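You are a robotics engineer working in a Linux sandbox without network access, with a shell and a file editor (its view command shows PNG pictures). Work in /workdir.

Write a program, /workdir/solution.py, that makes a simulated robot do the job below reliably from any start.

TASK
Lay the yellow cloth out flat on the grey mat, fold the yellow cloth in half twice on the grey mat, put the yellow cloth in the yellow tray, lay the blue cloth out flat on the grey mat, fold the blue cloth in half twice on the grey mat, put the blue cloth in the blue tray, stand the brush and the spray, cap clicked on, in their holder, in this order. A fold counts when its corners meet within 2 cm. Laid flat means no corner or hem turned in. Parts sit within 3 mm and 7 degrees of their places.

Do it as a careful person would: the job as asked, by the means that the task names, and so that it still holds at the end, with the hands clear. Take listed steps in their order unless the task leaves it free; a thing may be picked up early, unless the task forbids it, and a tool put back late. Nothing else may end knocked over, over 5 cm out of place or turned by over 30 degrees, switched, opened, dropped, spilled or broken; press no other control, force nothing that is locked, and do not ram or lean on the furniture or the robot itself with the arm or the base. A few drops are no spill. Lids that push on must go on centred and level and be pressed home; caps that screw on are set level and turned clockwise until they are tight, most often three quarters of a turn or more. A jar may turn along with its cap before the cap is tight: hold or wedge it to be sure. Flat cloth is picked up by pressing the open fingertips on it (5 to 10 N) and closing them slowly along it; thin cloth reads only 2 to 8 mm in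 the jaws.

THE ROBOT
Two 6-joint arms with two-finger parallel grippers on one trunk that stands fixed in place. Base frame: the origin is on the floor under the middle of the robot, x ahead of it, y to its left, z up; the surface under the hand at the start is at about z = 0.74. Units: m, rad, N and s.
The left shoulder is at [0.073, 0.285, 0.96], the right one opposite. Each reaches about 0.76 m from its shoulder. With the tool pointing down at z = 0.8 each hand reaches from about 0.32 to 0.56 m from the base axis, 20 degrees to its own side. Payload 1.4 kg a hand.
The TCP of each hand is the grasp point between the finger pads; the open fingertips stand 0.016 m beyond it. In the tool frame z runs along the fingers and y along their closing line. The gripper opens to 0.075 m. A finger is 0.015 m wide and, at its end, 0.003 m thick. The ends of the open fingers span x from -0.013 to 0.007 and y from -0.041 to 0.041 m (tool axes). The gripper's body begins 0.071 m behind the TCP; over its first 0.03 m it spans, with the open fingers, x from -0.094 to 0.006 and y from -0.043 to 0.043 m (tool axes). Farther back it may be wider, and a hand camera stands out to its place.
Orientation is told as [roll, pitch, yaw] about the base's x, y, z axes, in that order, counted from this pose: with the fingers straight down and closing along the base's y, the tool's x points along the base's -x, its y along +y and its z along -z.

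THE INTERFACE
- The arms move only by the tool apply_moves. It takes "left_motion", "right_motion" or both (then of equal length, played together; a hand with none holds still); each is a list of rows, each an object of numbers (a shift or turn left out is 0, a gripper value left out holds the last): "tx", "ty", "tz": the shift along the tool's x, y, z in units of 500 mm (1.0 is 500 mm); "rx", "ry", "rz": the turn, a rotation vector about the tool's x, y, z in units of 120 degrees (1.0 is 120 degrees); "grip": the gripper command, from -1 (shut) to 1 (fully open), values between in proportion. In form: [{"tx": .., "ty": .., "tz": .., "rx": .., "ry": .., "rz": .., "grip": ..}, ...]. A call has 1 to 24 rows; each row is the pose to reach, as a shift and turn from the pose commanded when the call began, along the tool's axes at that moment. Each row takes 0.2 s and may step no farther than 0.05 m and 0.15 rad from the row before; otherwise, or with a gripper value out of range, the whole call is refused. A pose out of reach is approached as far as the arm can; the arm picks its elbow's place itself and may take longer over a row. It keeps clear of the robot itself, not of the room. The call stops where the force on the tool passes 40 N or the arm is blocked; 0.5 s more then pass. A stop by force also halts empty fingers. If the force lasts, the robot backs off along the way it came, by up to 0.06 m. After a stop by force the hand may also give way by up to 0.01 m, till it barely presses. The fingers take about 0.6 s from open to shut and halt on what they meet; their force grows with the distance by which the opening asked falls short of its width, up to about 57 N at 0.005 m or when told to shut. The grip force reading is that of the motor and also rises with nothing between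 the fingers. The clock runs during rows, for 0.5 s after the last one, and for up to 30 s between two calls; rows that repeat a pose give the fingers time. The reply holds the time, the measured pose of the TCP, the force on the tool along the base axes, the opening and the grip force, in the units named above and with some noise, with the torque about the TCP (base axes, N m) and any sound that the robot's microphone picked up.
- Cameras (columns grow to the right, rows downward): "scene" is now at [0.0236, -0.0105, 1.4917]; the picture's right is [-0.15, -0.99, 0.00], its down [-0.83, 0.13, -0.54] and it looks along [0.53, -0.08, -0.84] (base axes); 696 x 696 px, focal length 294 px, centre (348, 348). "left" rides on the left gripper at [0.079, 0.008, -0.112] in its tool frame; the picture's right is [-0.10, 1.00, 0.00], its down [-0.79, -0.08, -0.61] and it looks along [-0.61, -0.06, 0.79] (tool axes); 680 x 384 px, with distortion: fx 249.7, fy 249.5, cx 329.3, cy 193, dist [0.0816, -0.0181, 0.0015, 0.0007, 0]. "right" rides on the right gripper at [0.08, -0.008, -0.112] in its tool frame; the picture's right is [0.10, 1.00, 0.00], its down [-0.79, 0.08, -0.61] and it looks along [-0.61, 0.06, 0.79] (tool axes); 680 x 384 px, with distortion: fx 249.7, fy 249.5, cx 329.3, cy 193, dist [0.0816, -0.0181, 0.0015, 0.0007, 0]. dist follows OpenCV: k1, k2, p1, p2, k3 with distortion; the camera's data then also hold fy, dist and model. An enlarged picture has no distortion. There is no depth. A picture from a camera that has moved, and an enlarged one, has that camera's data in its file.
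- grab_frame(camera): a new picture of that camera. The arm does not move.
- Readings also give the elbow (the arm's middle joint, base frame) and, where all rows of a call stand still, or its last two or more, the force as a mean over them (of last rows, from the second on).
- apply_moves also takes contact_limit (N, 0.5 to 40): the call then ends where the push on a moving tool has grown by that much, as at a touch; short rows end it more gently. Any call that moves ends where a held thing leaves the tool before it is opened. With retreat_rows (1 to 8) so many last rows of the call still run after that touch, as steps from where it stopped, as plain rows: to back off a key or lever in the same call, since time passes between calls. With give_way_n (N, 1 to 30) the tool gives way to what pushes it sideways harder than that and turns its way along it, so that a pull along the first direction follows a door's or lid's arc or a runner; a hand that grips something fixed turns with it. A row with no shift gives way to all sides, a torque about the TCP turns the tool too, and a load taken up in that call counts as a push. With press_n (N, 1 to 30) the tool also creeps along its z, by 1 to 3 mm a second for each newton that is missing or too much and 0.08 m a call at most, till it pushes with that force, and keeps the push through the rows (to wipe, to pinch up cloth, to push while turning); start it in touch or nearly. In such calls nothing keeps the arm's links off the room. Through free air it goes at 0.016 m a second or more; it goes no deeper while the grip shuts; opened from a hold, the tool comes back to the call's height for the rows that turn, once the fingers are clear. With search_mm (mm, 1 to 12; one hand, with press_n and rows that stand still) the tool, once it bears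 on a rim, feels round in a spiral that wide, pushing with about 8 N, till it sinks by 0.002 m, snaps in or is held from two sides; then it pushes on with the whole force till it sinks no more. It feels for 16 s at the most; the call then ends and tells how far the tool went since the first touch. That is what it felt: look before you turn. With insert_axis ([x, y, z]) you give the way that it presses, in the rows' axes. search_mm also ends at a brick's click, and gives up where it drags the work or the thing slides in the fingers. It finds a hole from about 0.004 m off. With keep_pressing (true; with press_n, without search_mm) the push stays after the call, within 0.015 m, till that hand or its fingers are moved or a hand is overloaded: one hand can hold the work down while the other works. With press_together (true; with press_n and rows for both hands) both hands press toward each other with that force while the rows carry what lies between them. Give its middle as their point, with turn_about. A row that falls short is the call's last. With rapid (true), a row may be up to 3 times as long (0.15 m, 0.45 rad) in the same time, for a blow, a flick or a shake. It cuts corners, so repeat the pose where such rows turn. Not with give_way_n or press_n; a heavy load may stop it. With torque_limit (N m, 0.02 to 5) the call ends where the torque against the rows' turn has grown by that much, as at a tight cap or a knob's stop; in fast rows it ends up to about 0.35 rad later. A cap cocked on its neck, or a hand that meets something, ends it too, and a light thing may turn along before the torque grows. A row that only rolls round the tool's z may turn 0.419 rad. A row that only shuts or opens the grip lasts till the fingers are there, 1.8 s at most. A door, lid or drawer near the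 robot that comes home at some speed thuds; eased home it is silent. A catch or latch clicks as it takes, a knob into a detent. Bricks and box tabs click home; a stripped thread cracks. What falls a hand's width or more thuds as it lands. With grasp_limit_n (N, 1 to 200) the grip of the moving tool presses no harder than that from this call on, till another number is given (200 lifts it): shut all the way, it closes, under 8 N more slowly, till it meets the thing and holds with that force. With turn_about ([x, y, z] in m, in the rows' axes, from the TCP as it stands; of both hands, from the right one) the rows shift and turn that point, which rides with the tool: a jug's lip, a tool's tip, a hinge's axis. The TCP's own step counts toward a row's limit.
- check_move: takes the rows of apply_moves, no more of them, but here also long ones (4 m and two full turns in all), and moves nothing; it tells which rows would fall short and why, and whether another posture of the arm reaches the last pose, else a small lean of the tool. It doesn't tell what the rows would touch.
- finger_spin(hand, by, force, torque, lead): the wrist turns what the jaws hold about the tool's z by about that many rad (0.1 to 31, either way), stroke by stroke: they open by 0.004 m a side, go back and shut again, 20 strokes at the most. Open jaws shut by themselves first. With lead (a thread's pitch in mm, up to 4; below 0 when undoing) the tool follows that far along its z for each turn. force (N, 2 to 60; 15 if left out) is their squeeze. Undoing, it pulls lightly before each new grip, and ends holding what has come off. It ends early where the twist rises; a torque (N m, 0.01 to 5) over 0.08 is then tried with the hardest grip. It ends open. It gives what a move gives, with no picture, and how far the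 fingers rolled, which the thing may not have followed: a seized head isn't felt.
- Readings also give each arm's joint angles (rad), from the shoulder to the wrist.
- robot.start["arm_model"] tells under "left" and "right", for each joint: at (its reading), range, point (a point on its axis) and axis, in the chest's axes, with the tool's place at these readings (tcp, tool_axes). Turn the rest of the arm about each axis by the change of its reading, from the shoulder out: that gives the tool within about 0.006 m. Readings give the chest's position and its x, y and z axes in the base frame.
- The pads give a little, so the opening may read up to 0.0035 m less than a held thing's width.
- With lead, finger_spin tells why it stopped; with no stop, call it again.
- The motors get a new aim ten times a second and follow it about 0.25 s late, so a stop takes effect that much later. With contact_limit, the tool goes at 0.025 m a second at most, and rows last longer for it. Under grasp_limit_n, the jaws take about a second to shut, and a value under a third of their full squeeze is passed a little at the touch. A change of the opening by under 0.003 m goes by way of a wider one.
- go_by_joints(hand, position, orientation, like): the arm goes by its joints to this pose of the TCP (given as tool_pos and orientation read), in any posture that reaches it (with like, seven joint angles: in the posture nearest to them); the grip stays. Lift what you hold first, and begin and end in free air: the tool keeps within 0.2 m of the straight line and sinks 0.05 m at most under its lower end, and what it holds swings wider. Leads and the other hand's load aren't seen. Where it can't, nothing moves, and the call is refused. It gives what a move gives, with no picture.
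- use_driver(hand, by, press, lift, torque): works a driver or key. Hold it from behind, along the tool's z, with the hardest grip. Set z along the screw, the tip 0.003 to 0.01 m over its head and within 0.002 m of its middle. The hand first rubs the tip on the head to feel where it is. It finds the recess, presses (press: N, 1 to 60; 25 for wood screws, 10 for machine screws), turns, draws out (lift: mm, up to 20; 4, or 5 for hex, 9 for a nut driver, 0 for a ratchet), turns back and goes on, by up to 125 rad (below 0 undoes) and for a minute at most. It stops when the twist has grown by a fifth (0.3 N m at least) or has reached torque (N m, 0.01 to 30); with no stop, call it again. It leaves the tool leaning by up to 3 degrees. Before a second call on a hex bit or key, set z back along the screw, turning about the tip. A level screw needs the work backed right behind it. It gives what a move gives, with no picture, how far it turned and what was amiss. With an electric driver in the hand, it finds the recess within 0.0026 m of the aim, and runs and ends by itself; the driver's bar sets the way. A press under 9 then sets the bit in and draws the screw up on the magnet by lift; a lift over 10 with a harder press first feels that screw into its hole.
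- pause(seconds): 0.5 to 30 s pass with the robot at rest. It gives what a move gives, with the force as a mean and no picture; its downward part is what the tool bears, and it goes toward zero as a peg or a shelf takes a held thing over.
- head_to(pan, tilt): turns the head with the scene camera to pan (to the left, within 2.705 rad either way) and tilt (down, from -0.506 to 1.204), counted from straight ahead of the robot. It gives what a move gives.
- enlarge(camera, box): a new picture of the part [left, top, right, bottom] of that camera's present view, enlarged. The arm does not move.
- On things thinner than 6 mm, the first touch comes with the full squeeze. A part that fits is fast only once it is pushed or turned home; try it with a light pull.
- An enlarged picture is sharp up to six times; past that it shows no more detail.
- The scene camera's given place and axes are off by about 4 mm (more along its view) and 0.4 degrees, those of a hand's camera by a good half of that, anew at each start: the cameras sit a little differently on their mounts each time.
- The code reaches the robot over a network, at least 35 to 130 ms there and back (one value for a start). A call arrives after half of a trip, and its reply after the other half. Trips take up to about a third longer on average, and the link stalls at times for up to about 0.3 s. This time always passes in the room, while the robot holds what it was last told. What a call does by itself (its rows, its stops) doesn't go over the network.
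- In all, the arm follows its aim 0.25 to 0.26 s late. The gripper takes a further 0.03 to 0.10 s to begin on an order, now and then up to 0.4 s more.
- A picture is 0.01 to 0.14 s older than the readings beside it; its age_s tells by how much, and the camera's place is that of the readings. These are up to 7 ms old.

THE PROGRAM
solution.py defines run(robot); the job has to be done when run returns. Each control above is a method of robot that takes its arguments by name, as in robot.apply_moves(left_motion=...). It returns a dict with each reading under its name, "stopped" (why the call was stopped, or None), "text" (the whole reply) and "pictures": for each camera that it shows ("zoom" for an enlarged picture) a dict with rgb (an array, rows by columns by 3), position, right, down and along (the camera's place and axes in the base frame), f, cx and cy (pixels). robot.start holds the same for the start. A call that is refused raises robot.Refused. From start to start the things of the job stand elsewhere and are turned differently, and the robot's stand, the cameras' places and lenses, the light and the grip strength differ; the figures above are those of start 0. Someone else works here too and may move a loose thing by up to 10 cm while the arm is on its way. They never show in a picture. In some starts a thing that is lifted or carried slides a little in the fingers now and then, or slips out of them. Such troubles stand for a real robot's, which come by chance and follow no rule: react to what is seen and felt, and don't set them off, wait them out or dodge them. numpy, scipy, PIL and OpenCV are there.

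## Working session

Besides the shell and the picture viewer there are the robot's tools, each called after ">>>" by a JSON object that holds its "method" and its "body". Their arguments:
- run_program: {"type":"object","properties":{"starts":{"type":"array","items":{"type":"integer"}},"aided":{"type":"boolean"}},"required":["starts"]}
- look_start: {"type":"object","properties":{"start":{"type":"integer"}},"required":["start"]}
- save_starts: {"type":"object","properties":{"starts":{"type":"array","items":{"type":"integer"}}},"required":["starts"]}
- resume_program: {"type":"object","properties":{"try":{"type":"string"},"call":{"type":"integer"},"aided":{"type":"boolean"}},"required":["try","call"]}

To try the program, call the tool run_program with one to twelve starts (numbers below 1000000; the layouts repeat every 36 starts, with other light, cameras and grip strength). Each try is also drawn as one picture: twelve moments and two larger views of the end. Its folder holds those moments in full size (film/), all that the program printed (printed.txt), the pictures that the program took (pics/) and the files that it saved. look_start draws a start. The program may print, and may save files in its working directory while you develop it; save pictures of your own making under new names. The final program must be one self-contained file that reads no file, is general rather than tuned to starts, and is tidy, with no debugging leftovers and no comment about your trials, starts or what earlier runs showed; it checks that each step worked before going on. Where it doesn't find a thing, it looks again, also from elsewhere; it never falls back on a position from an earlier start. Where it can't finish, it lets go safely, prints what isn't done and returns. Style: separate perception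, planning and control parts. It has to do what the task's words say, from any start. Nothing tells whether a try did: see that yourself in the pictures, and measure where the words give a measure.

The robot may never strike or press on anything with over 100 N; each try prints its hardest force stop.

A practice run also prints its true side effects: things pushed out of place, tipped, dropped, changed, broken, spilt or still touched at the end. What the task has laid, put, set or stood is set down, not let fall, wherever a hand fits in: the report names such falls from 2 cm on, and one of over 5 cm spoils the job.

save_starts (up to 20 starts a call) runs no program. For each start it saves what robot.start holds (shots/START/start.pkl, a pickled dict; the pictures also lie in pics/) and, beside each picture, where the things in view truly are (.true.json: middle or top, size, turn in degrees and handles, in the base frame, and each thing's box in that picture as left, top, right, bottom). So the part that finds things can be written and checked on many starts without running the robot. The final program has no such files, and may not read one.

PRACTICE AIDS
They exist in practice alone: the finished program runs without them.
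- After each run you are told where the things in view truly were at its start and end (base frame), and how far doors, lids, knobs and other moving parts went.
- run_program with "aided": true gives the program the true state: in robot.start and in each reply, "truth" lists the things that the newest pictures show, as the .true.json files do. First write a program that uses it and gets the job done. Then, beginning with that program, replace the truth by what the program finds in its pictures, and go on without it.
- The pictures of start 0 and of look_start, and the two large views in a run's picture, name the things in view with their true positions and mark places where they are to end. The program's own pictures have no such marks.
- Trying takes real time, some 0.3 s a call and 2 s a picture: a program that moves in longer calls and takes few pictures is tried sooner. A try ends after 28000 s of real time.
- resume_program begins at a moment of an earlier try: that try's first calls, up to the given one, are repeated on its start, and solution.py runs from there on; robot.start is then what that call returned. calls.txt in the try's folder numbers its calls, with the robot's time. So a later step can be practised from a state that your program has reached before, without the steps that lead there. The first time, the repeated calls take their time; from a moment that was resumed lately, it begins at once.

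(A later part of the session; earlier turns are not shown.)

>>> {"method": "run_program", "body": {"starts": [0,2,5,6,9,12,15,1,4,24,13,7]}}

```text
start 0: the program ran to its end; ended at 394 s after 315 calls; force stops 0; side effects: none; picture: runs/024_start0/film.png
truly, at the start (base frame, m): yellow cloth middle [0.34, 0.263, 0.753]; grey mat top [0.433, 0.01, 0.74], turned -90.0 degrees; yellow tray top [0.573, 0.282, 0.744], turned -90.0 degrees; blue cloth middle [0.4, -0.291, 0.752]; blue tray top [0.573, -0.262, 0.744], turned -90.0 degrees; screen spray middle [0.371, -0.538, 0.786], turned -27.0 degrees; dust brush middle [0.495, -0.501, 0.787], turned 123.0 degrees; spray cap middle [0.325, -0.314, 0.754], turned 64.0 degrees; parcel box right front ear middle [0.297, -0.701, 0.741], turned to -0.0 degrees (shut 90.0, open 0.0); parcel box inner wall middle [0.418, -0.648, 0.741], turned to -0.0 degrees (shut 90.0, open 0.0); mended phone middle [0.468, -0.565, 0.748], turned -174.0 degrees; parcel box wall top middle [0.418, -0.675, 0.741], turned to -0.0 degrees (shut 90.0, open 0.0); parcel box front wall middle [0.418, -0.703, 0.741], turned to -0.0 degrees (shut 90.0, open 0.0); parcel box right side middle [0.297, -0.793, 0.741], turned to 0.0 degrees (shut 90.0, open 0.0); parcel box middle [0.418, -0.793, 0.741], turned -180.0 degrees
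truly, at the end (base frame, m): yellow cloth middle [0.449, 0.03, 0.745]; grey mat top [0.433, 0.01, 0.74], turned -90.0 degrees; yellow tray top [0.573, 0.282, 0.744], turned -90.0 degrees; blue cloth middle [0.4, -0.291, 0.752]; blue tray top [0.573, -0.262, 0.744], turned -90.0 degrees; screen spray middle [0.371, -0.538, 0.786], turned -27.0 degrees; dust brush middle [0.495, -0.501, 0.787], turned 123.0 degrees; spray cap middle [0.325, -0.314, 0.754], turned 64.0 degrees
truly, parts that move: parcel box right front ear turns from 90 (shut) to 0 (open) degrees: -0 at the start, -0 to -0 on the way, -0 at the end; parcel box inner wall turns from 90 (shut) to 0 (open) degrees: -0 at the start, -0 to -0 on the way, -0 at the end; parcel box wall top turns from 90 (shut) to 0 (open) degrees: -0 at the start, -0 to -0 on the way, -0 at the end; parcel box front wall turns from 90 (shut) to 0 (open) degrees: -0 at the start, -0 to -0 on the way, -0 at the end; parcel box right side turns from 90 (shut) to 0 (open) degrees: 0 at the start, 0 to 0 on the way, 0 at the end

start 2: the program ran to its end; ended at 363 s after 277 calls; force stops 0; side effects: none; picture: runs/024_start2/film.png
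truly, at the start (base frame, m): yellow cloth middle [0.459, 0.367, 0.754]; grey mat top [0.533, 0.11, 0.74], turned -90.0 degrees; yellow tray top [0.673, 0.382, 0.744], turned -90.0 degrees; blue cloth middle [0.456, -0.201, 0.755]; blue tray top [0.673, -0.162, 0.744], turned -90.0 degrees; screen spray middle [0.468, -0.334, 0.786], turned -16.0 degrees; dust brush middle [0.409, -0.401, 0.787], turned -177.0 degrees; spray cap middle [0.392, -0.275, 0.754], turned 106.0 degrees; blue tray middle [0.673, -0.162, 0.75], turned -90.0 degrees
truly, at the end (base frame, m): yellow cloth middle [0.493, 0.161, 0.747]; grey mat top [0.533, 0.11, 0.74], turned -90.0 degrees; yellow tray top [0.673, 0.382, 0.744], turned -90.0 degrees; blue cloth middle [0.456, -0.201, 0.755]; blue tray top [0.673, -0.162, 0.744], turned -90.0 degrees; screen spray middle [0.468, -0.334, 0.786], turned -16.0 degrees; dust brush middle [0.409, -0.401, 0.787], turned -177.0 degrees; spray cap middle [0.392, -0.275, 0.754], turned 106.0 degrees

start 5: the program ran to its end; ended at 362 s after 238 calls; force stops 0; side effects: none; picture: runs/024_start5/film.png
truly, at the start (base frame, m): yellow cloth middle [0.307, 0.305, 0.754]; grey mat top [0.383, 0.01, 0.74], turned -90.0 degrees; yellow tray top [0.523, 0.282, 0.744], turned -90.0 degrees; blue cloth middle [0.35, -0.291, 0.752]; blue tray top [0.523, -0.262, 0.744], turned -90.0 degrees; screen spray middle [0.231, -0.522, 0.786], turned 78.0 degrees; dust brush middle [0.297, -0.468, 0.787], turned 169.0 degrees; spray cap middle [0.254, -0.343, 0.754], turned -115.0 degrees; parcel box right front ear middle [0.247, -0.701, 0.741], turned to -0.0 degrees (shut 90.0, open 0.0); parcel box inner wall middle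 [0.368, -0.648, 0.741], turned to -0.0 degrees (shut 90.0, open 0.0); mended phone middle [0.418, -0.565, 0.748], turned -174.0 degrees; parcel box wall top middle [0.368, -0.675, 0.741], turned to -0.0 degrees (shut 90.0, open 0.0); parcel box front wall middle [0.368, -0.703, 0.741], turned to -0.0 degrees (shut 90.0, open 0.0); parcel box right side middle [0.247, -0.793, 0.741], turned to 0.0 degrees (shut 90.0, open 0.0); yellow tray middle [0.523, 0.282, 0.75], turned -90.0 degrees; parcel box middle [0.368, -0.793, 0.741], turned -180.0 degrees
truly, at the end (base frame, m): yellow cloth middle [0.401, 0.018, 0.743]; grey mat top [0.383, 0.01, 0.74], turned -90.0 degrees; yellow tray top [0.523, 0.282, 0.744], turned -90.0 degrees; blue cloth middle [0.35, -0.291, 0.752]; blue tray top [0.523, -0.262, 0.744], turned -90.0 degrees; screen spray middle [0.231, -0.522, 0.786], turned 78.0 degrees; dust brush middle [0.297, -0.468, 0.787], turned 169.0 degrees; spray cap middle [0.254, -0.343, 0.754], turned -115.0 degrees; yellow tray middle [0.523, 0.282, 0.75], turned -90.0 degrees; blue tray middle [0.523, -0.262, 0.75], turned -90.0 degrees
truly, parts that move: parcel box right front ear turns from 90 (shut) to 0 (open) degrees: -0 at the start, -0 to -0 on the way, -0 at the end; parcel box inner wall turns from 90 (shut) to 0 (open) degrees: -0 at the start, -0 to -0 on the way, -0 at the end; parcel box wall top turns from 90 (shut) to 0 (open) degrees: -0 at the start, -0 to -0 on the way, -0 at the end; parcel box front wall turns from 90 (shut) to 0 (open) degrees: -0 at the start, -0 to -0 on the way, -0 at the end; parcel box right side turns from 90 (shut) to 0 (open) degrees: 0 at the start, 0 to 0 on the way, 0 at the end

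start 6: the program ran to its end; ended at 362 s after 234 calls; force stops 0; side effects: none; picture: runs/024_start6/film.png
truly, at the start (base frame, m): yellow cloth middle [0.398, 0.229, 0.755]; grey mat top [0.483, 0.01, 0.74], turned -90.0 degrees; blue cloth middle [0.39, -0.273, 0.752]; blue tray top [0.623, -0.262, 0.744], turned -90.0 degrees; screen spray middle [0.327, -0.4, 0.786], turned -65.0 degrees; dust brush middle [0.405, -0.441, 0.787], turned -131.0 degrees; spray cap middle [0.411, -0.517, 0.754], turned -166.0 degrees; parcel box right front ear middle [0.347, -0.701, 0.741], turned to -0.0 degrees (shut 90.0, open 0.0); parcel box inner wall middle [0.468, -0.648, 0.741], turned to -0.0 degrees (shut 90.0, open 0.0); parcel box wall top middle [0.468, -0.675, 0.741], turned to -0.0 degrees (shut 90.0, open 0.0); mended phone middle [0.518, -0.565, 0.748], turned -174.0 degrees; parcel box right side middle [0.347, -0.793, 0.741], turned to 0.0 degrees (shut 90.0, open 0.0); parcel box front wall middle [0.468, -0.703, 0.741], turned to -0.0 degrees (shut 90.0, open 0.0); parcel box middle [0.468, -0.793, 0.741], turned -180.0 degrees
truly, at the end (base frame, m): yellow cloth middle [0.44, 0.075, 0.749]; grey mat top [0.483, 0.01, 0.74], turned -90.0 degrees; yellow tray top [0.623, 0.282, 0.744], turned -90.0 degrees; blue cloth middle [0.39, -0.273, 0.752]; blue tray top [0.623, -0.262, 0.744], turned -90.0 degrees; screen spray middle [0.327, -0.4, 0.786], turned -65.0 degrees; dust brush middle [0.405, -0.441, 0.787], turned -131.0 degrees; spray cap middle [0.411, -0.517, 0.754], turned -166.0 degrees
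truly, parts that move: parcel box right front ear turns from 90 (shut) to 0 (open) degrees: -0 at the start, -0 to -0 on the way, -0 at the end; parcel box inner wall turns from 90 (shut) to 0 (open) degrees: -0 at the start, -0 to -0 on the way, -0 at the end; parcel box wall top turns from 90 (shut) to 0 (open) degrees: -0 at the start, -0 to -0 on the way, -0 at the end; parcel box right side turns from 90 (shut) to 0 (open) degrees: 0 at the start, 0 to 0 on the way, 0 at the end; parcel box front wall turns from 90 (shut) to 0 (open) degrees: -0 at the start, -0 to -0 on the way, -0 at the end

start 9: the program ran to its end; ended at 376 s after 309 calls; force stops 0; side effects: none; picture: runs/024_start9/film.png
truly, at the start (base frame, m): yellow cloth middle [0.396, 0.314, 0.754]; grey mat top [0.483, 0.06, 0.74], turned -90.0 degrees; blue cloth middle [0.45, -0.241, 0.752]; blue tray top [0.623, -0.212, 0.744], turned -90.0 degrees; screen spray middle [0.323, -0.362, 0.786], turned -135.0 degrees; dust brush middle [0.319, -0.449, 0.787], turned -48.0 degrees; spray cap middle [0.448, -0.456, 0.754], turned -175.0 degrees; parcel box right front ear middle [0.347, -0.651, 0.741], turned to -0.0 degrees (shut 90.0, open 0.0); parcel box inner wall middle [0.468, -0.598, 0.741], turned to -0.0 degrees (shut 90.0, open 0.0); parcel box wall top middle [0.468, -0.625, 0.741], turned to -0.0 degrees (shut 90.0, open 0.0); parcel box right side middle [0.347, -0.743, 0.741], turned to 0.0 degrees (shut 90.0, open 0.0); parcel box front wall middle [0.468, -0.653, 0.741], turned to -0.0 degrees (shut 90.0, open 0.0); mended phone middle [0.518, -0.515, 0.748], turned -174.0 degrees; parcel box middle [0.468, -0.743, 0.741], turned -180.0 degrees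; parcel box right back ear middle [0.348, -0.834, 0.741], turned to 0.0 degrees (shut 90.0, open 0.0); parcel box left front ear middle [0.589, -0.651, 0.741], turned to -0.0 degrees (shut 90.0, open 0.0)
truly, at the end (base frame, m): yellow cloth middle [0.464, 0.046, 0.742]; grey mat top [0.483, 0.06, 0.74], turned -90.0 degrees; yellow tray top [0.623, 0.332, 0.744], turned -90.0 degrees; blue cloth middle [0.45, -0.241, 0.752]; blue tray top [0.623, -0.212, 0.744], turned -90.0 degrees; screen spray middle [0.323, -0.362, 0.786], turned -135.0 degrees; dust brush middle [0.319, -0.449, 0.787], turned -48.0 degrees; spray cap middle [0.448, -0.456, 0.754], turned -175.0 degrees
truly, parts that move: parcel box right front ear turns from 90 (shut) to 0 (open) degrees: -0 at the start, -0 to -0 on the way, -0 at the end; parcel box inner wall turns from 90 (shut) to 0 (open) degrees: -0 at the start, -0 to -0 on the way, -0 at the end; parcel box wall top turns from 90 (shut) to 0 (open) degrees: -0 at the start, -0 to -0 on the way, -0 at the end; parcel box right side turns from 90 (shut) to 0 (open) degrees: 0 at the start, 0 to 0 on the way, 0 at the end; parcel box front wall turns from 90 (shut) to 0 (open) degrees: -0 at the start, -0 to -0 on the way, -0 at the end; parcel box right back ear turns from 90 (shut) to 0 (open) degrees: 0 at the start, 0 to 0 on the way, 0 at the end; parcel box left front ear turns from 90 (shut) to 0 (open) degrees: -0 at the start, -0 to -0 on the way, -0 at the end

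start 12: the program ran to its end; ended at 383 s after 289 calls; force stops 0; side effects: none; picture: runs/024_start12/film.png
truly, at the start (base frame, m): yellow cloth middle [0.353, 0.289, 0.754]; grey mat top [0.433, 0.06, 0.74], turned -90.0 degrees; yellow tray top [0.573, 0.332, 0.744], turned -90.0 degrees; blue cloth middle [0.369, -0.241, 0.755]; blue tray top [0.573, -0.212, 0.744], turned -90.0 degrees; screen spray middle [0.317, -0.435, 0.786], turned 21.0 degrees; dust brush middle [0.304, -0.31, 0.787], turned 169.0 degrees; spray cap middle [0.384, -0.343, 0.754], turned -131.0 degrees; blue tray middle [0.573, -0.212, 0.75], turned -90.0 degrees
truly, at the end (base frame, m): yellow cloth middle [0.413, 0.113, 0.747]; grey mat top [0.433, 0.06, 0.74], turned -90.0 degrees; yellow tray top [0.573, 0.332, 0.744], turned -90.0 degrees; blue cloth middle [0.369, -0.241, 0.755]; blue tray top [0.573, -0.212, 0.744], turned -90.0 degrees; screen spray middle [0.317, -0.435, 0.786], turned 21.0 degrees; dust brush middle [0.304, -0.31, 0.787], turned 169.0 degrees; spray cap middle [0.384, -0.343, 0.754], turned -131.0 degrees

start 15: the program ran to its end; ended at 360 s after 256 calls; force stops 0; side effects: none; picture: runs/024_start15/film.png
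truly, at the start (base frame, m): yellow cloth middle [0.421, 0.478, 0.754]; grey mat top [0.483, 0.16, 0.74], turned -90.0 degrees; yellow tray top [0.623, 0.432, 0.744], turned -90.0 degrees; blue cloth middle [0.45, -0.141, 0.752]; blue tray top [0.623, -0.112, 0.744], turned -90.0 degrees; screen spray middle [0.365, -0.236, 0.786], turned 67.0 degrees; dust brush middle [0.363, -0.338, 0.787], turned 53.0 degrees; spray cap middle [0.307, -0.26, 0.754], turned 34.0 degrees; parcel box right front ear middle [0.347, -0.551, 0.741], turned to -0.0 degrees (shut 90.0, open 0.0); parcel box inner wall middle [0.468, -0.498, 0.741], turned to -0.0 degrees (shut 90.0, open 0.0); parcel box right side middle [0.347, -0.643, 0.741], turned to 0.0 degrees (shut 90.0, open 0.0); parcel box wall top middle [0.468, -0.525, 0.741], turned to -0.0 degrees (shut 90.0, open 0.0); parcel box front wall middle [0.468, -0.553, 0.741], turned to -0.0 degrees (shut 90.0, open 0.0); mended phone middle [0.518, -0.415, 0.748], turned -174.0 degrees; parcel box middle [0.468, -0.643, 0.741], turned -180.0 degrees; parcel box right back ear middle [0.348, -0.734, 0.741], turned to 0.0 degrees (shut 90.0, open 0.0)
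truly, at the end (base frame, m): yellow cloth middle [0.488, 0.116, 0.743]; grey mat top [0.483, 0.16, 0.74], turned -90.0 degrees; yellow tray top [0.623, 0.432, 0.744], turned -90.0 degrees; blue cloth middle [0.45, -0.141, 0.752]; blue tray top [0.623, -0.112, 0.744], turned -90.0 degrees; screen spray middle [0.365, -0.236, 0.786], turned 67.0 degrees; dust brush middle [0.363, -0.338, 0.787], turned 53.0 degrees; spray cap middle [0.307, -0.26, 0.754], turned 34.0 degrees; mended phone middle [0.518, -0.415, 0.748], turned -174.0 degrees
truly, parts that move: parcel box right front ear turns from 90 (shut) to 0 (open) degrees: -0 at the start, -0 to -0 on the way, -0 at the end; parcel box inner wall turns from 90 (shut) to 0 (open) degrees: -0 at the start, -0 to -0 on the way, -0 at the end; parcel box right side turns from 90 (shut) to 0 (open) degrees: 0 at the start, 0 to 0 on the way, 0 at the end; parcel box wall top turns from 90 (shut) to 0 (open) degrees: -0 at the start, -0 to -0 on the way, -0 at the end; parcel box front wall turns from 90 (shut) to 0 (open) degrees: -0 at the start, -0 to -0 on the way, -0 at the end; parcel box right back ear turns from 90 (shut) to 0 (open) degrees: 0 at the start, 0 to 0 on the way, 0 at the end

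start 1: the program ran to its end; ended at 357 s after 262 calls; force stops 1, the hardest at 40 N; side effects: none; picture: runs/024_start1/film.png
truly, at the start (base frame, m): yellow cloth middle [0.356, 0.372, 0.754]; grey mat top [0.433, 0.11, 0.74], turned -90.0 degrees; yellow tray top [0.573, 0.382, 0.744], turned -90.0 degrees; blue cloth middle [0.362, -0.206, 0.753]; blue tray top [0.573, -0.162, 0.744], turned -90.0 degrees; screen spray middle [0.288, -0.233, 0.786], turned -154.0 degrees; dust brush middle [0.314, -0.306, 0.787], turned 88.0 degrees; spray cap middle [0.364, -0.388, 0.754], turned 134.0 degrees; blue tray middle [0.573, -0.162, 0.75], turned -90.0 degrees; yellow tray middle [0.573, 0.382, 0.75], turned -90.0 degrees
truly, at the end (base frame, m): yellow cloth middle [0.446, 0.102, 0.744]; grey mat top [0.433, 0.11, 0.74], turned -90.0 degrees; yellow tray top [0.573, 0.382, 0.744], turned -90.0 degrees; blue cloth middle [0.566, -0.184, 0.752]; blue tray top [0.573, -0.162, 0.744], turned -90.0 degrees; screen spray middle [0.288, -0.233, 0.786], turned -154.0 degrees; dust brush middle [0.314, -0.306, 0.787], turned 88.0 degrees; spray cap middle [0.364, -0.388, 0.754], turned 134.0 degrees; mended phone middle [0.468, -0.465, 0.748], turned -174.0 degrees
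truly, parts that move: parcel box inner wall turns from 90 (shut) to 0 (open) degrees: -0 at the start, -0 to -0 on the way, -0 at the end; parcel box wall top turns from 90 (shut) to 0 (open) degrees: -0 at the start, -0 to -0 on the way, -0 at the end; parcel box front wall turns from 90 (shut) to 0 (open) degrees: -0 at the start, -0 to -0 on the way, -0 at the end; parcel box right front ear turns from 90 (shut) to 0 (open) degrees: -0 at the start, -0 to -0 on the way, -0 at the end; parcel box left front ear turns from 90 (shut) to 0 (open) degrees: -0 at the start, -0 to -0 on the way, -0 at the end

start 4: the program ran to its end; ended at 357 s after 272 calls; force stops 0; side effects: none; picture: runs/024_start4/film.png
truly, at the start (base frame, m): yellow cloth middle [0.454, 0.262, 0.754]; grey mat top [0.533, -0.04, 0.74], turned -90.0 degrees; yellow tray top [0.673, 0.232, 0.744], turned -90.0 degrees; blue cloth middle [0.45, -0.328, 0.751]; blue tray top [0.673, -0.312, 0.744], turned -90.0 degrees; screen spray middle [0.432, -0.619, 0.786], turned -109.0 degrees; dust brush middle [0.378, -0.438, 0.787], turned 124.0 degrees; spray cap middle [0.496, -0.549, 0.754], turned 158.0 degrees; parcel box right front ear middle [0.397, -0.751, 0.741], turned to -0.0 degrees (shut 90.0, open 0.0)
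truly, at the end (base frame, m): yellow cloth middle [0.454, 0.262, 0.754]; grey mat top [0.533, -0.04, 0.74], turned -90.0 degrees; yellow tray top [0.673, 0.232, 0.744], turned -90.0 degrees; blue cloth middle [0.536, 0.039, 0.753]; blue tray top [0.673, -0.312, 0.744], turned -90.0 degrees; screen spray middle [0.432, -0.619, 0.786], turned -109.0 degrees; dust brush middle [0.378, -0.438, 0.787], turned 124.0 degrees; spray cap middle [0.496, -0.549, 0.754], turned 158.0 degrees
truly, parts that move: parcel box right front ear turns from 90 (shut) to 0 (open) degrees: -0 at the start, -0 to -0 on the way, -0 at the end; parcel box inner wall turns from 90 (shut) to 0 (open) degrees: -0 at the start, -0 to -0 on the way, -0 at the end; parcel box wall top turns from 90 (shut) to 0 (open) degrees: -0 at the start, -0 to -0 on the way, -0 at the end

start 24: the program ran to its end; ended at 309 s after 234 calls; force stops 0; side effects: none; picture: runs/024_start24/film.png
truly, at the start (base frame, m): yellow cloth middle [0.45, 0.224, 0.755]; grey mat top [0.533, 0.01, 0.74], turned -90.0 degrees; yellow tray top [0.673, 0.282, 0.744], turned -90.0 degrees; blue cloth middle [0.45, -0.288, 0.755]; blue tray top [0.673, -0.262, 0.744], turned -90.0 degrees; screen spray middle [0.379, -0.437, 0.786], turned -156.0 degrees; dust brush middle [0.366, -0.503, 0.787], turned -14.0 degrees; spray cap middle [0.494, -0.502, 0.754], turned -59.0 degrees; parcel box right front ear middle [0.397, -0.701, 0.741], turned to -0.0 degrees (shut 90.0, open 0.0); parcel box inner wall middle [0.518, -0.648, 0.741], turned to -0.0 degrees (shut 90.0, open 0.0); parcel box right side middle [0.397, -0.793, 0.741], turned to 0.0 degrees (shut 90.0, open 0.0); parcel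 box wall top middle [0.518, -0.675, 0.741], turned to -0.0 degrees (shut 90.0, open 0.0); mended phone middle [0.568, -0.565, 0.748], turned -174.0 degrees
truly, at the end (base frame, m): yellow cloth middle [0.449, 0.225, 0.755]; grey mat top [0.533, 0.01, 0.74], turned -90.0 degrees; yellow tray top [0.673, 0.282, 0.744], turned -90.0 degrees; blue cloth middle [0.656, -0.272, 0.75]; blue tray top [0.673, -0.262, 0.744], turned -90.0 degrees; screen spray middle [0.379, -0.437, 0.786], turned -156.0 degrees; dust brush middle [0.366, -0.503, 0.787], turned -14.0 degrees; spray cap middle [0.494, -0.502, 0.754], turned -59.0 degrees
truly, parts that move: parcel box right front ear turns from 90 (shut) to 0 (open) degrees: -0 at the start, -0 to -0 on the way, -0 at the end; parcel box inner wall turns from 90 (shut) to 0 (open) degrees: -0 at the start, -0 to -0 on the way, -0 at the end; parcel box right side turns from 90 (shut) to 0 (open) degrees: 0 at the start, 0 to 0 on the way, 0 at the end; parcel box wall top turns from 90 (shut) to 0 (open) degrees: -0 at the start, -0 to -0 on the way, -0 at the end; parcel box front wall turns from 90 (shut) to 0 (open) degrees: -0 at the start, -0 to -0 on the way, -0 at the end; parcel box left front ear turns from 90 (shut) to 0 (open) degrees: -0 at the start, -0 to -0 on the way, -0 at the end

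start 13: the program ran to its end; ended at 360 s after 264 calls; force stops 2, the hardest at 45 N; side effects: none; picture: runs/024_start13/film.png
truly, at the start (base frame, m): yellow cloth middle [0.448, 0.404, 0.755]; grey mat top [0.533, 0.11, 0.74], turned -90.0 degrees; yellow tray top [0.673, 0.382, 0.744], turned -90.0 degrees; blue cloth middle [0.5, -0.191, 0.752]; blue tray top [0.673, -0.162, 0.744], turned -90.0 degrees; screen spray middle [0.402, -0.389, 0.786], turned 169.0 degrees; dust brush middle [0.43, -0.274, 0.787], turned -73.0 degrees; spray cap middle [0.403, -0.223, 0.754], turned 161.0 degrees; parcel box right front ear middle [0.397, -0.601, 0.741], turned to -0.0 degrees (shut 90.0, open 0.0); parcel box inner wall middle [0.518, -0.548, 0.741], turned to -0.0 degrees (shut 90.0, open 0.0); parcel box right side middle [0.397, -0.693, 0.741], turned to 0.0 degrees (shut 90.0, open 0.0); parcel box wall top middle [0.518, -0.575, 0.741], turned to -0.0 degrees (shut 90.0, open 0.0); parcel box front wall middle [0.518, -0.603, 0.741], turned to -0.0 degrees (shut 90.0, open 0.0); mended phone middle [0.568, -0.465, 0.748], turned -174.0 degrees; parcel box middle [0.518, -0.693, 0.741], turned -180.0 degrees; parcel box right back ear middle [0.398, -0.784, 0.741], turned to 0.0 degrees (shut 90.0, open 0.0)
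truly, at the end (base frame, m): yellow cloth middle [0.448, 0.404, 0.755]; grey mat top [0.533, 0.11, 0.74], turned -90.0 degrees; yellow tray top [0.673, 0.382, 0.744], turned -90.0 degrees; blue cloth middle [0.532, 0.112, 0.743]; blue tray top [0.665, -0.102, 0.744], turned -110.0 degrees; screen spray middle [0.402, -0.389, 0.786], turned 169.0 degrees; dust brush middle [0.43, -0.274, 0.787], turned -73.0 degrees; spray cap middle [0.403, -0.223, 0.754], turned 161.0 degrees
truly, parts that move: parcel box right front ear turns from 90 (shut) to 0 (open) degrees: -0 at the start, -0 to -0 on the way, -0 at the end; parcel box inner wall turns from 90 (shut) to 0 (open) degrees: -0 at the start, -0 to -0 on the way, -0 at the end; parcel box right side turns from 90 (shut) to 0 (open) degrees: 0 at the start, 0 to 0 on the way, 0 at the end; parcel box wall top turns from 90 (shut) to 0 (open) degrees: -0 at the start, -0 to -0 on the way, -0 at the end; parcel box front wall turns from 90 (shut) to 0 (open) degrees: -0 at the start, -0 to -0 on the way, -0 at the end; parcel box right back ear turns from 90 (shut) to 0 (open) degrees: 0 at the start, 0 to 0 on the way, 0 at the end

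start 7: the program ran to its end; ended at 401 s after 313 calls; force stops 0; side effects: none; picture: runs/024_start7/film.png
truly, at the start (base frame, m): yellow cloth middle [0.4, 0.226, 0.753]; grey mat top [0.483, 0.01, 0.74], turned -90.0 degrees; yellow tray top [0.623, 0.282, 0.744], turned -90.0 degrees; blue cloth middle [0.42, -0.241, 0.754]; blue tray top [0.623, -0.262, 0.744], turned -90.0 degrees; screen spray middle [0.304, -0.49, 0.786], turned -147.0 degrees; dust brush middle [0.342, -0.387, 0.787], turned -176.0 degrees; spray cap middle [0.377, -0.452, 0.754], turned 79.0 degrees; blue tray middle [0.623, -0.262, 0.75], turned -90.0 degrees
truly, at the end (base frame, m): yellow cloth middle [0.399, 0.226, 0.753]; grey mat top [0.483, 0.01, 0.74], turned -90.0 degrees; yellow tray top [0.623, 0.282, 0.744], turned -90.0 degrees; blue cloth middle [0.473, -0.009, 0.743]; blue tray top [0.623, -0.262, 0.744], turned -90.0 degrees; screen spray middle [0.304, -0.49, 0.786], turned -147.0 degrees; dust brush middle [0.342, -0.387, 0.787], turned -176.0 degrees; spray cap middle [0.377, -0.452, 0.754], turned 79.0 degrees
truly, parts that move: parcel box inner wall turns from 90 (shut) to 0 (open) degrees: -0 at the start, -0 to -0 on the way, -0 at the end
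```

```bash
cd /workdir && ls && wc -l src/*.py && ls runs | tail -15 && cat dev/e12.py
```

```text
build.py
dev
kin0.py
pics
runs
shots
solution.py
src
src_bak1
start0
tbl.py
    25 src/00_head.py
   262 src/10_geometry.py
   167 src/20_calib.py
   262 src/30_cloth.py
   202 src/35_items.py
   192 src/40_plan.py
   319 src/45_clothplan.py
   108 src/47_itemplan.py
   264 src/50_control.py
    49 src/60_setup.py
   133 src/70_clothhands.py
   121 src/75_itemhand.py
   160 src/80_clothjob.py
   125 src/85_itemjob.py
  2389 total
022_start5
023_start0
023_start18
024_start0
024_start1
024_start12
024_start13
024_start15
024_start2
024_start24
024_start4
024_start5
024_start6
024_start7
024_start9
LIMIT = 400
def DEV_HOOK(job):
    t = job.hands.motion.reply['time_s']
    if job.state == LOOSE and t > LIMIT - 110 and job.cloth.area > 0.058 and job.last[:4] != 'fold': job.state = FLAT; DBG('FORCED flat')
    if job.state == LOOSE and job.last == 'fold1' and job.cloth.area < 0.036 and job.quad.hem_gaps.max() < 0.012: job.state = HALVED; DBG('FORCED halved')
    if job.state == LOOSE and job.last == 'fold2': job.state = QUARTERED; DBG('FORCED quartered')
    if t > LIMIT - 50 * (job.state == LOOSE): raise Failed('time')
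    PHOTOS['keep'] = {LOOSE: ('top', 'spread'), FLAT: (), HALVED: ('landed', 'closed', 'lifted', 'down', 'free'), QUARTERED: ('closed', 'down')}[job.state]; PHOTOS['air'] = job.state != FLAT
def run(robot):
    global STAGGER
    try:
        no = int(_os.getcwd().split('start')[-1]); col, STAGGER, FOLD_OPENINGS[1] = LANES[no]
        m = Motion(robot); c = Cameras(m); mat = set_up(m, c); room = Room(m.arms, mat); DBG(mat, LANES[no], NOW(m)); c.whole('scene')
        jobs = {cc: ClothJob(m, c, room, cc, s) for cc, s in (('yellow', 1), ('blue', -1))}
        for j in jobs.values(): j.find_tray()
        ItemJob(m, c, room).look()
        jobs[col].do(); DBG('DONE', NOW(m))
        if m.reply['time_s'] < LIMIT - 140: jobs['blue' if col == 'yellow' else 'yellow'].do(); DBG('DONE', NOW(m))
    except Failed as e: DBG('FAILED', e)
    except Exception:
        import traceback; DBG(traceback.format_exc())
LANES = {0: ('yellow', 0.01, 0.045), 2: ('yellow', 0.01, 0.06), 5: ('yellow', 0.012, 0.045), 6: ('yellow', 0.008, 0.05), 9: ('yellow', 0.01, 0.05), 12: ('yellow', 0.0, 0.075), 15: ('yellow', 0.01, 0.04),
         1: ('blue', 0.01, 0.05), 4: ('blue', 0.01, 0.04), 24: ('blue', 0.012, 0.06), 13: ('blue', 0.01, 0.045), 7: ('blue', 0.008, 0.045)}
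```

```bash
cd /workdir && cat src/70_clothhands.py src/80_clothjob.py
```

```text
# ----------------------------------------------------------------------------
# Control: pinching, carrying and smoothing cloth
# ----------------------------------------------------------------------------

class ClothHands(Hands):
    """Carries out the plans for a cloth. Each ends with the hands parked, and tells whether the cloth was handled."""

    EMPTY = 0.0005  # the most that jaws read which have shut on nothing
    SWEEP, TOP = 0.014, 0.02

    def __init__(self, motion, cameras, room, undisturbed):
        super().__init__(motion, cameras, room)
        self.undisturbed = undisturbed

    def reach(self, pinches):
        """Whether the hands have got above these pinches, with the cloth still lying as it was seen."""
        return self.approach({hand: pinch.pose(0.04) for hand, pinch in pinches.items()},
                             {hand: pinch.opening for hand, pinch in pinches.items()}) and self.undisturbed()

    def land(self, poses, force):
        above = {hand: pose.moved(0.008 * UP) for hand, pose in poses.items()}
        self.motion.move(by_hand([above]), speed=0.15)
        self.motion.settle(above, reach=0.002, turn=0.008, tries=2)
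        leads = self.motion.press(poses, force)
        DBG(' landed', STATE(self.motion, poses), 'miss', [((self.motion.pose(h).tip - p.tip)[:2] * 1e3).round(1).tolist() for h, p in poses.items()])
        return leads

    def pressed_pose(self, hand, pose, lead):
        return self.motion.arms[hand].reading_for(pose).led(lead)

    def close(self, pinches, leads, floor, rows):
        """Shut the pressed jaws slowly. The hand trembles a little, so that the jaws' rows keep their pace."""
        self.motion.play({hand: [(self.pressed_pose(hand, pinch.pose(floor, pinch.opening * max(0.0, 1 - (k + 1.5) / rows)), leads[hand])
                                  .moved(0.001 * (k % 2) * np.r_[along(pinch.yaw), 0.0]), pinch.opening * (1 - (k + 1) / rows))
                                 for k in range(rows)] for hand, pinch in pinches.items()}, persist=True)

    def pinch(self, pinches, floor=0.001, force=8.0, rows=8):
        """Whether each hand has got hold of the cloth."""
        empty = dict(pinches) if self.reach(pinches) else None
        for more in (0.0, 3.0, 6.0) if empty else ():
            leads = self.land({hand: pinch.pose(floor) for hand, pinch in empty.items()}, force + more)
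            SNAP(self, empty, 'landed')
            self.close(empty, leads, floor, rows)
            DBG(' closed', STATE(self.motion, empty))
            SNAP(self, empty, 'closed')
            empty = {hand: pinch for hand, pinch in empty.items() if self.motion.width(hand) < self.EMPTY}
            if not empty:
                return True
            self.motion.move({hand: [pinch.pose(0.02)] for hand, pinch in empty.items()},
                             openings={hand: pinch.opening for hand, pinch in empty.items()}, speed=0.1)
        self.motion.grip({hand: pinch.opening for hand, pinch in pinches.items()})
        return False

    def carry(self, way, speed):
        self.motion.move(by_hand(way), speed=speed, persist=True)
        DBG(' carried', STATE(self.motion, way[0]))

    def spread(self, pinches, onward):
        """Set the held hem down, sweeping back so that it points outward, and open the jaws along the table."""
        motion, ahead, back = self.motion, np.r_[onward, 0.0], self.SWEEP + 0.009
        down = {hand: pinch.pose(0.001, 0.0).moved(-back * ahead) for hand, pinch in pinches.items()}
        top = {hand: pose.moved(self.TOP * UP + self.SWEEP * ahead) for hand, pose in down.items()}
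        self.carry([{hand: pose.moved(0.006 * UP) for hand, pose in top.items()}], 0.12)
        motion.settle(top, reach=0.003, turn=0.015, tries=2)
        SNAP(self, pinches, 'top')
        low = {hand: pose.moved(0.004 * UP) for hand, pose in down.items()}
        motion.move({hand: [pose.moved(-0.006 * ahead)] for hand, pose in low.items()}, speed=0.05, persist=True,
                    leads={hand: Pose(motion.lead(hand).p * UP, motion.lead(hand).R) for hand in pinches})
        motion.settle(low, reach=0.005, turn=0.012, tries=1)
        leads = {hand: Pose(lead.p + ahead * (0.005 - lead.p @ ahead), lead.R) for hand, lead in motion.press(down, 3.5).items()}
        DBG(' pressed', STATE(motion, pinches))
        motion.play({hand: [(self.pressed_pose(hand, pinch.pose(0.001, pinch.opening * np.clip((k - 1) / 8, 0, 1)), leads[hand])
                             .moved(-back * ahead * max(0.0, 1 - (k + 1) / 4)), pinch.opening * np.clip((k - 2) / 8, 0, 1))
                            for k in range(11)] for hand, pinch in pinches.items()}, persist=True)
        DBG(' spread', STATE(motion, pinches))
        SNAP(self, pinches, 'spread')

    def hang(self, plan):
        held = self.pinch(plan.pinches)
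        if held:
            self.carry(plan.way, 0.18)
            gap = min(plan.gap + 0.004, norm(self.motion.pose("left").tip - self.motion.pose("right").tip) - 0.002)
            DBG(' gap', round(gap, 3), round(plan.gap, 3))
            AIR(self)
            way, pinches = plan_laying(self.room, plan, gap) or plan_laying(self.room, plan, plan.gap)
            self.carry(way, 0.16)
            self.spread(pinches, plan.onward)
        self.park(plan.pinches, 0.05)
        return held

    def drag(self, plan, speed=0.15, floor=0.001):
        held = self.pinch(plan.pinches, floor)
        if held:
            self.carry(plan.way, speed)
            self.motion.settle(plan.way[-1], reach=0.004, turn=0.05, tries=1)
            SNAP(self, plan.pinches, 'down')
            self.motion.grip(dict.fromkeys(plan.pinches, 0.025))
        self.park(plan.pinches, 0.05)
        return held

    def fold(self, plan, floor):
        held = self.pinch(plan.pinches, floor, rows=10)
        if held:
            self.carry(plan.way[:2], 0.11)  #DEV
            SNAP(self, plan.pinches, 'lifted')
            AIR(self)
            self.carry(plan.way[2:-1], 0.11)
            self.motion.settle(plan.way[-2], reach=0.004, turn=0.05, tries=1)
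            SNAP(self, plan.pinches, 'down')
            self.motion.grip(dict.fromkeys(plan.pinches, 0.018))
            self.motion.move(by_hand(plan.way[-1:]), speed=0.06, leads={hand: self.motion.lead(hand) for hand in HANDS}, persist=True)
            SNAP(self, plan.pinches, 'free')
        self.park(plan.pinches, 0.05)
        return held

    def slide(self, plan, force=4.0):
        motion, reached = self.motion, self.reach(plan.pinches)
        if reached:
            poses = {hand: pinch.pose(0.001) for hand, pinch in plan.pinches.items()}
            self.land(poses, force)
            rows, count = {}, 4 + int(max(map(norm, plan.shifts.values())) / 0.008)
            for hand, pose in poses.items():
                arm, shift, start = motion.arms[hand], np.r_[plan.shifts[hand], 0.0], motion.command[hand]
                end = arm.overcoming(arm.reading_for(pose), arm.reading_for(pose.moved(shift)))
                end = end.led(arm.give(pose, force * (0.8 * unit(shift) - UP) - 2 * UP)) if shift.any() else start
                rows[hand] = [(start.towards(end, min(1.0, (k + 1) / count)), 0.0) for k in range(count + 1)]
            motion.play(rows, persist=True)
            DBG(' slid', STATE(motion, poses), [((motion.pose(h).tip - p.tip)[:2] * 1e3).round().tolist() for h, p in poses.items()], [(d * 1e3).round().tolist() for d in plan.shifts.values()])
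            motion.move({hand: [motion.pose(hand).moved(0.012 * UP)] for hand in poses}, speed=0.1, persist=True)
        self.park(plan.pinches, 0.04)
        return reached


# ----------------------------------------------------------------------------
# The job: one cloth
# ----------------------------------------------------------------------------

LOOSE, FLAT, HALVED, QUARTERED, STOWED = range(5)


class ClothJob:
    """Lays one cloth flat, folds it twice and puts it into its tray, looking at it after every action."""

    ACTIONS = 45
    STATES = ("is not laid flat", "is not folded", "is folded only once", "is not in its tray")

    def __init__(self, motion, cameras, room, colour, side):
        self.cameras, self.room, self.colour, self.side = cameras, room, colour, side
        self.hands = ClothHands(motion, cameras, room, self.undisturbed)
        self.tray = self.cloth = self.quad = None
        self.state = LOOSE
        self.spine = self.crease = None  # the directions in which the first and the second fold lie
        self.last = "heap"
        self.held_hems, self.drawn_corners, self.smoothed = [], [], {}

    def find_tray(self):
        """An overview of the mat and the tray, in which the tray has been found."""
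        view = self.cameras.scene(self.room.mat.place([[-0.22, -0.2 * self.side], [0.26, 0.45 * self.side]]))
        if not (self.tray and tray_is_at(view, self.colour, self.tray)):
            self.tray = find_tray(view, self.colour) or self.cameras.glance(lambda other: find_tray(other, self.colour))
            if not self.tray:
                raise Failed(f"the {self.colour} tray was not found")
            self.room.things[self.colour + " tray"] = rim_balls(self.tray)
        return view

    def closer(self, cloth):
        return find_cloth(self.cameras.scene(cloth.outline[::10], 0.02, 0.02), self.colour, self.tray)

    def look(self):
        cloth = find_cloth(self.find_tray(), self.colour, self.tray)
        if cloth is None and self.state != QUARTERED:
            cloth = self.cameras.glance(lambda view: find_cloth(view, self.colour, self.tray))
        self.cloth = cloth and (self.closer(cloth) or cloth)
        self.quad = self.cloth and Quad(self.cloth)
        SEEN(self, self.last)  #DEV

    def undisturbed(self):
        now = find_cloth(self.cameras.scene(self.cloth.outline[::10], 0.06), self.colour, self.tray)
        DBG(' undisturbed', now is None or self.cloth.holds(now))
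        return now is None or self.cloth.holds(now)

    def assess(self):
        """How far the job has got: a step on from before, as far as before, or back at the start."""
        cloth, quad, half = self.cloth, self.quad, CLOTH_SIDE / 2
        if cloth is None:
            if self.state != QUARTERED:
                raise Failed(f"the {self.colour} cloth was not found")
            SAVE('tray', self.cameras.scene(self.tray.middle, 0.11))
            return STOWED
        if self.state >= HALVED and self.crease is not None and is_folded(cloth, quad, self.crease, half + STAGGER / 2, half):
            return QUARTERED
        if self.state >= FLAT and self.spine is not None and is_folded(cloth, quad, self.spine, CLOTH_SIDE, half + STAGGER / 2):
            return HALVED
        return FLAT if is_flat(cloth, quad) and overhang(self.room.mat, cloth.outline) < 0.002 else LOOSE

    def smooth(self):
        """Draw a pleat out, or the flat cloth onto the mat, unless that has been in vain. Returns whether it is tried."""
        cloth, quad = self.cloth, self.quad
        planners = [plan_shift] if is_flat(cloth, quad) else [plan_stretch] * int(quad.lengths.min() < 0.243) + [plan_corner_pull]
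        for planner in planners:
            areas = self.smoothed.setdefault(planner, [])
            worth = len(areas) < 2 if planner is plan_shift else not areas or len(areas) < 3 and cloth.area > areas[-1] + 0.0008
            plan = worth and planner(self.room, cloth, quad)
            if plan:
                self.last = planner.__name__[5:]  #DEV
                if self.hands.slide(plan):
                    areas.append(cloth.area)
                return True
        return False

    def hang(self):
        """Hang the cloth by its likeliest hem, rather another than the last times. Returns whether there was a way to."""
        def repeats(hem):
            return self.held_hems[1] if self.held_hems and norm(hem.ends.mean(0) - self.held_hems[0]) < 0.06 else 0

        best = None
        for score, hem in sorted(((hem.score - 0.6 * repeats(hem), hem) for hem in self.cloth.hems()), key=lambda pair: -pair[0])[:5]:
            if score < -0.6 or best and -3 * score > best[0]:
                break
            cost, plan = plan_hang(self.room, self.cloth, hem) or (np.inf, None)
            DBG(' hem', hem.ends.round(3).tolist(), round(score, 2), round(cost, 2), plan and (plan.onward[0], plan.ramp))
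            if plan and (best is None or cost - 3 * score < best[0]):
                best = cost - 3 * score, plan, hem
        if best:
            _, plan, hem = best
            self.last, self.smoothed = "laid", {}
            if self.hands.hang(plan):
                self.held_hems = plan.end + plan.onward * (CLOTH_SIDE / 2 - 0.075), repeats(hem) + 1
        return bool(best)

    def drag(self):
        """Draw the cloth onto the mat by a corner; lift it high if that was the last thing tried."""
        things = [balls[0, :2] for name, balls in self.room.things.items() if name in (BRUSH.name, SPRAY.name, CAP.name)]
        heights = [0.27, DRAG_HEIGHT] if len(self.drawn_corners) % 4 == 2 else [DRAG_HEIGHT]
        plan = next(filter(None, (plan_opening_drag(self.room, self.cloth, things, height, self.drawn_corners[-2:])
                                  for height in heights)), None)
        if plan is None:
            raise Failed(f"the hands have no way to the {self.colour} cloth")
        (hand, pinch), = plan.pinches.items()
        DBG(' drag', hand, pinch.place.round(3), plan.way[-1][hand].tip.round(3), len(plan.way))
        self.drawn_corners += [pinch.place, plan.way[-1][hand].tip[:2]]
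        self.last, self.held_hems, self.smoothed = "dragged", [], {}
        self.hands.drag(plan)

    def flatten(self):
        self.spine = self.crease = None
        near = norm(self.cloth.middle - self.room.mat.middle) < 0.17
        smoothing = is_spread(self.cloth, self.quad) and overhang(self.room.mat, self.cloth.outline) < 0.04
        if not (near and (smoothing and self.smooth() or self.hang())):
            self.drag()

    def halve(self):
        plan = plan_first_fold(self.room, self.quad, self.side)
        if not plan:
            return self.flatten()
        DBG(' fold1', np.degrees(heading(plan.onward)).round(), {h: (p.place.round(3).tolist(), round(float(p.lean), 1)) for h, p in plan.pinches.items()})
        self.last, self.spine, self.held_hems = "fold1", plan.onward, []
        self.hands.fold(plan, 0.001)

    def quarter(self):
        k = self.quad.facing(self.spine)
        spine, hem = self.quad.midpoints[[k, k - 2]]
        plan = plan_second_fold(self.room, spine, hem, self.side)
        if not plan:
            return self.flatten()
        DBG(' fold2', np.degrees(heading(plan.onward)).round(), {h: (p.place.round(3).tolist(), round(float(p.lean), 1)) for h, p in plan.pinches.items()})
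        self.last, self.crease = "fold2", plan.onward
        if self.hands.fold(plan, 0.002):
            self.spine = left_of(plan.onward) * np.sign(spine[1] - hem[1])

    def stow(self):
        k = int(np.argmax(self.quad.corners @ (self.spine + self.crease)))
        inward = self.quad.inward(k)
        corner = self.cloth.outline[(self.cloth.outline @ inward).argmin()]
        plan = plan_stow(self.room, "left" if self.side > 0 else "right", corner, inward, self.tray)
        if not plan:
            return self.flatten()
        self.last = "stowed"
        SAVE('empty', self.cameras.scene(self.tray.middle, 0.11))
        self.hands.drag(plan, 0.1, 0.003)

    def do(self):
        for _ in range(self.ACTIONS):
            self.look()
            self.state = self.assess()
            DBG('STATE', self.state)
            if self.state == STOWED:
                return
            DEV_HOOK(self)  #DEV
            (self.flatten, self.halve, self.quarter, self.stow)[self.state]()
        raise Failed(f"the {self.colour} cloth {self.STATES[self.state]}")
```

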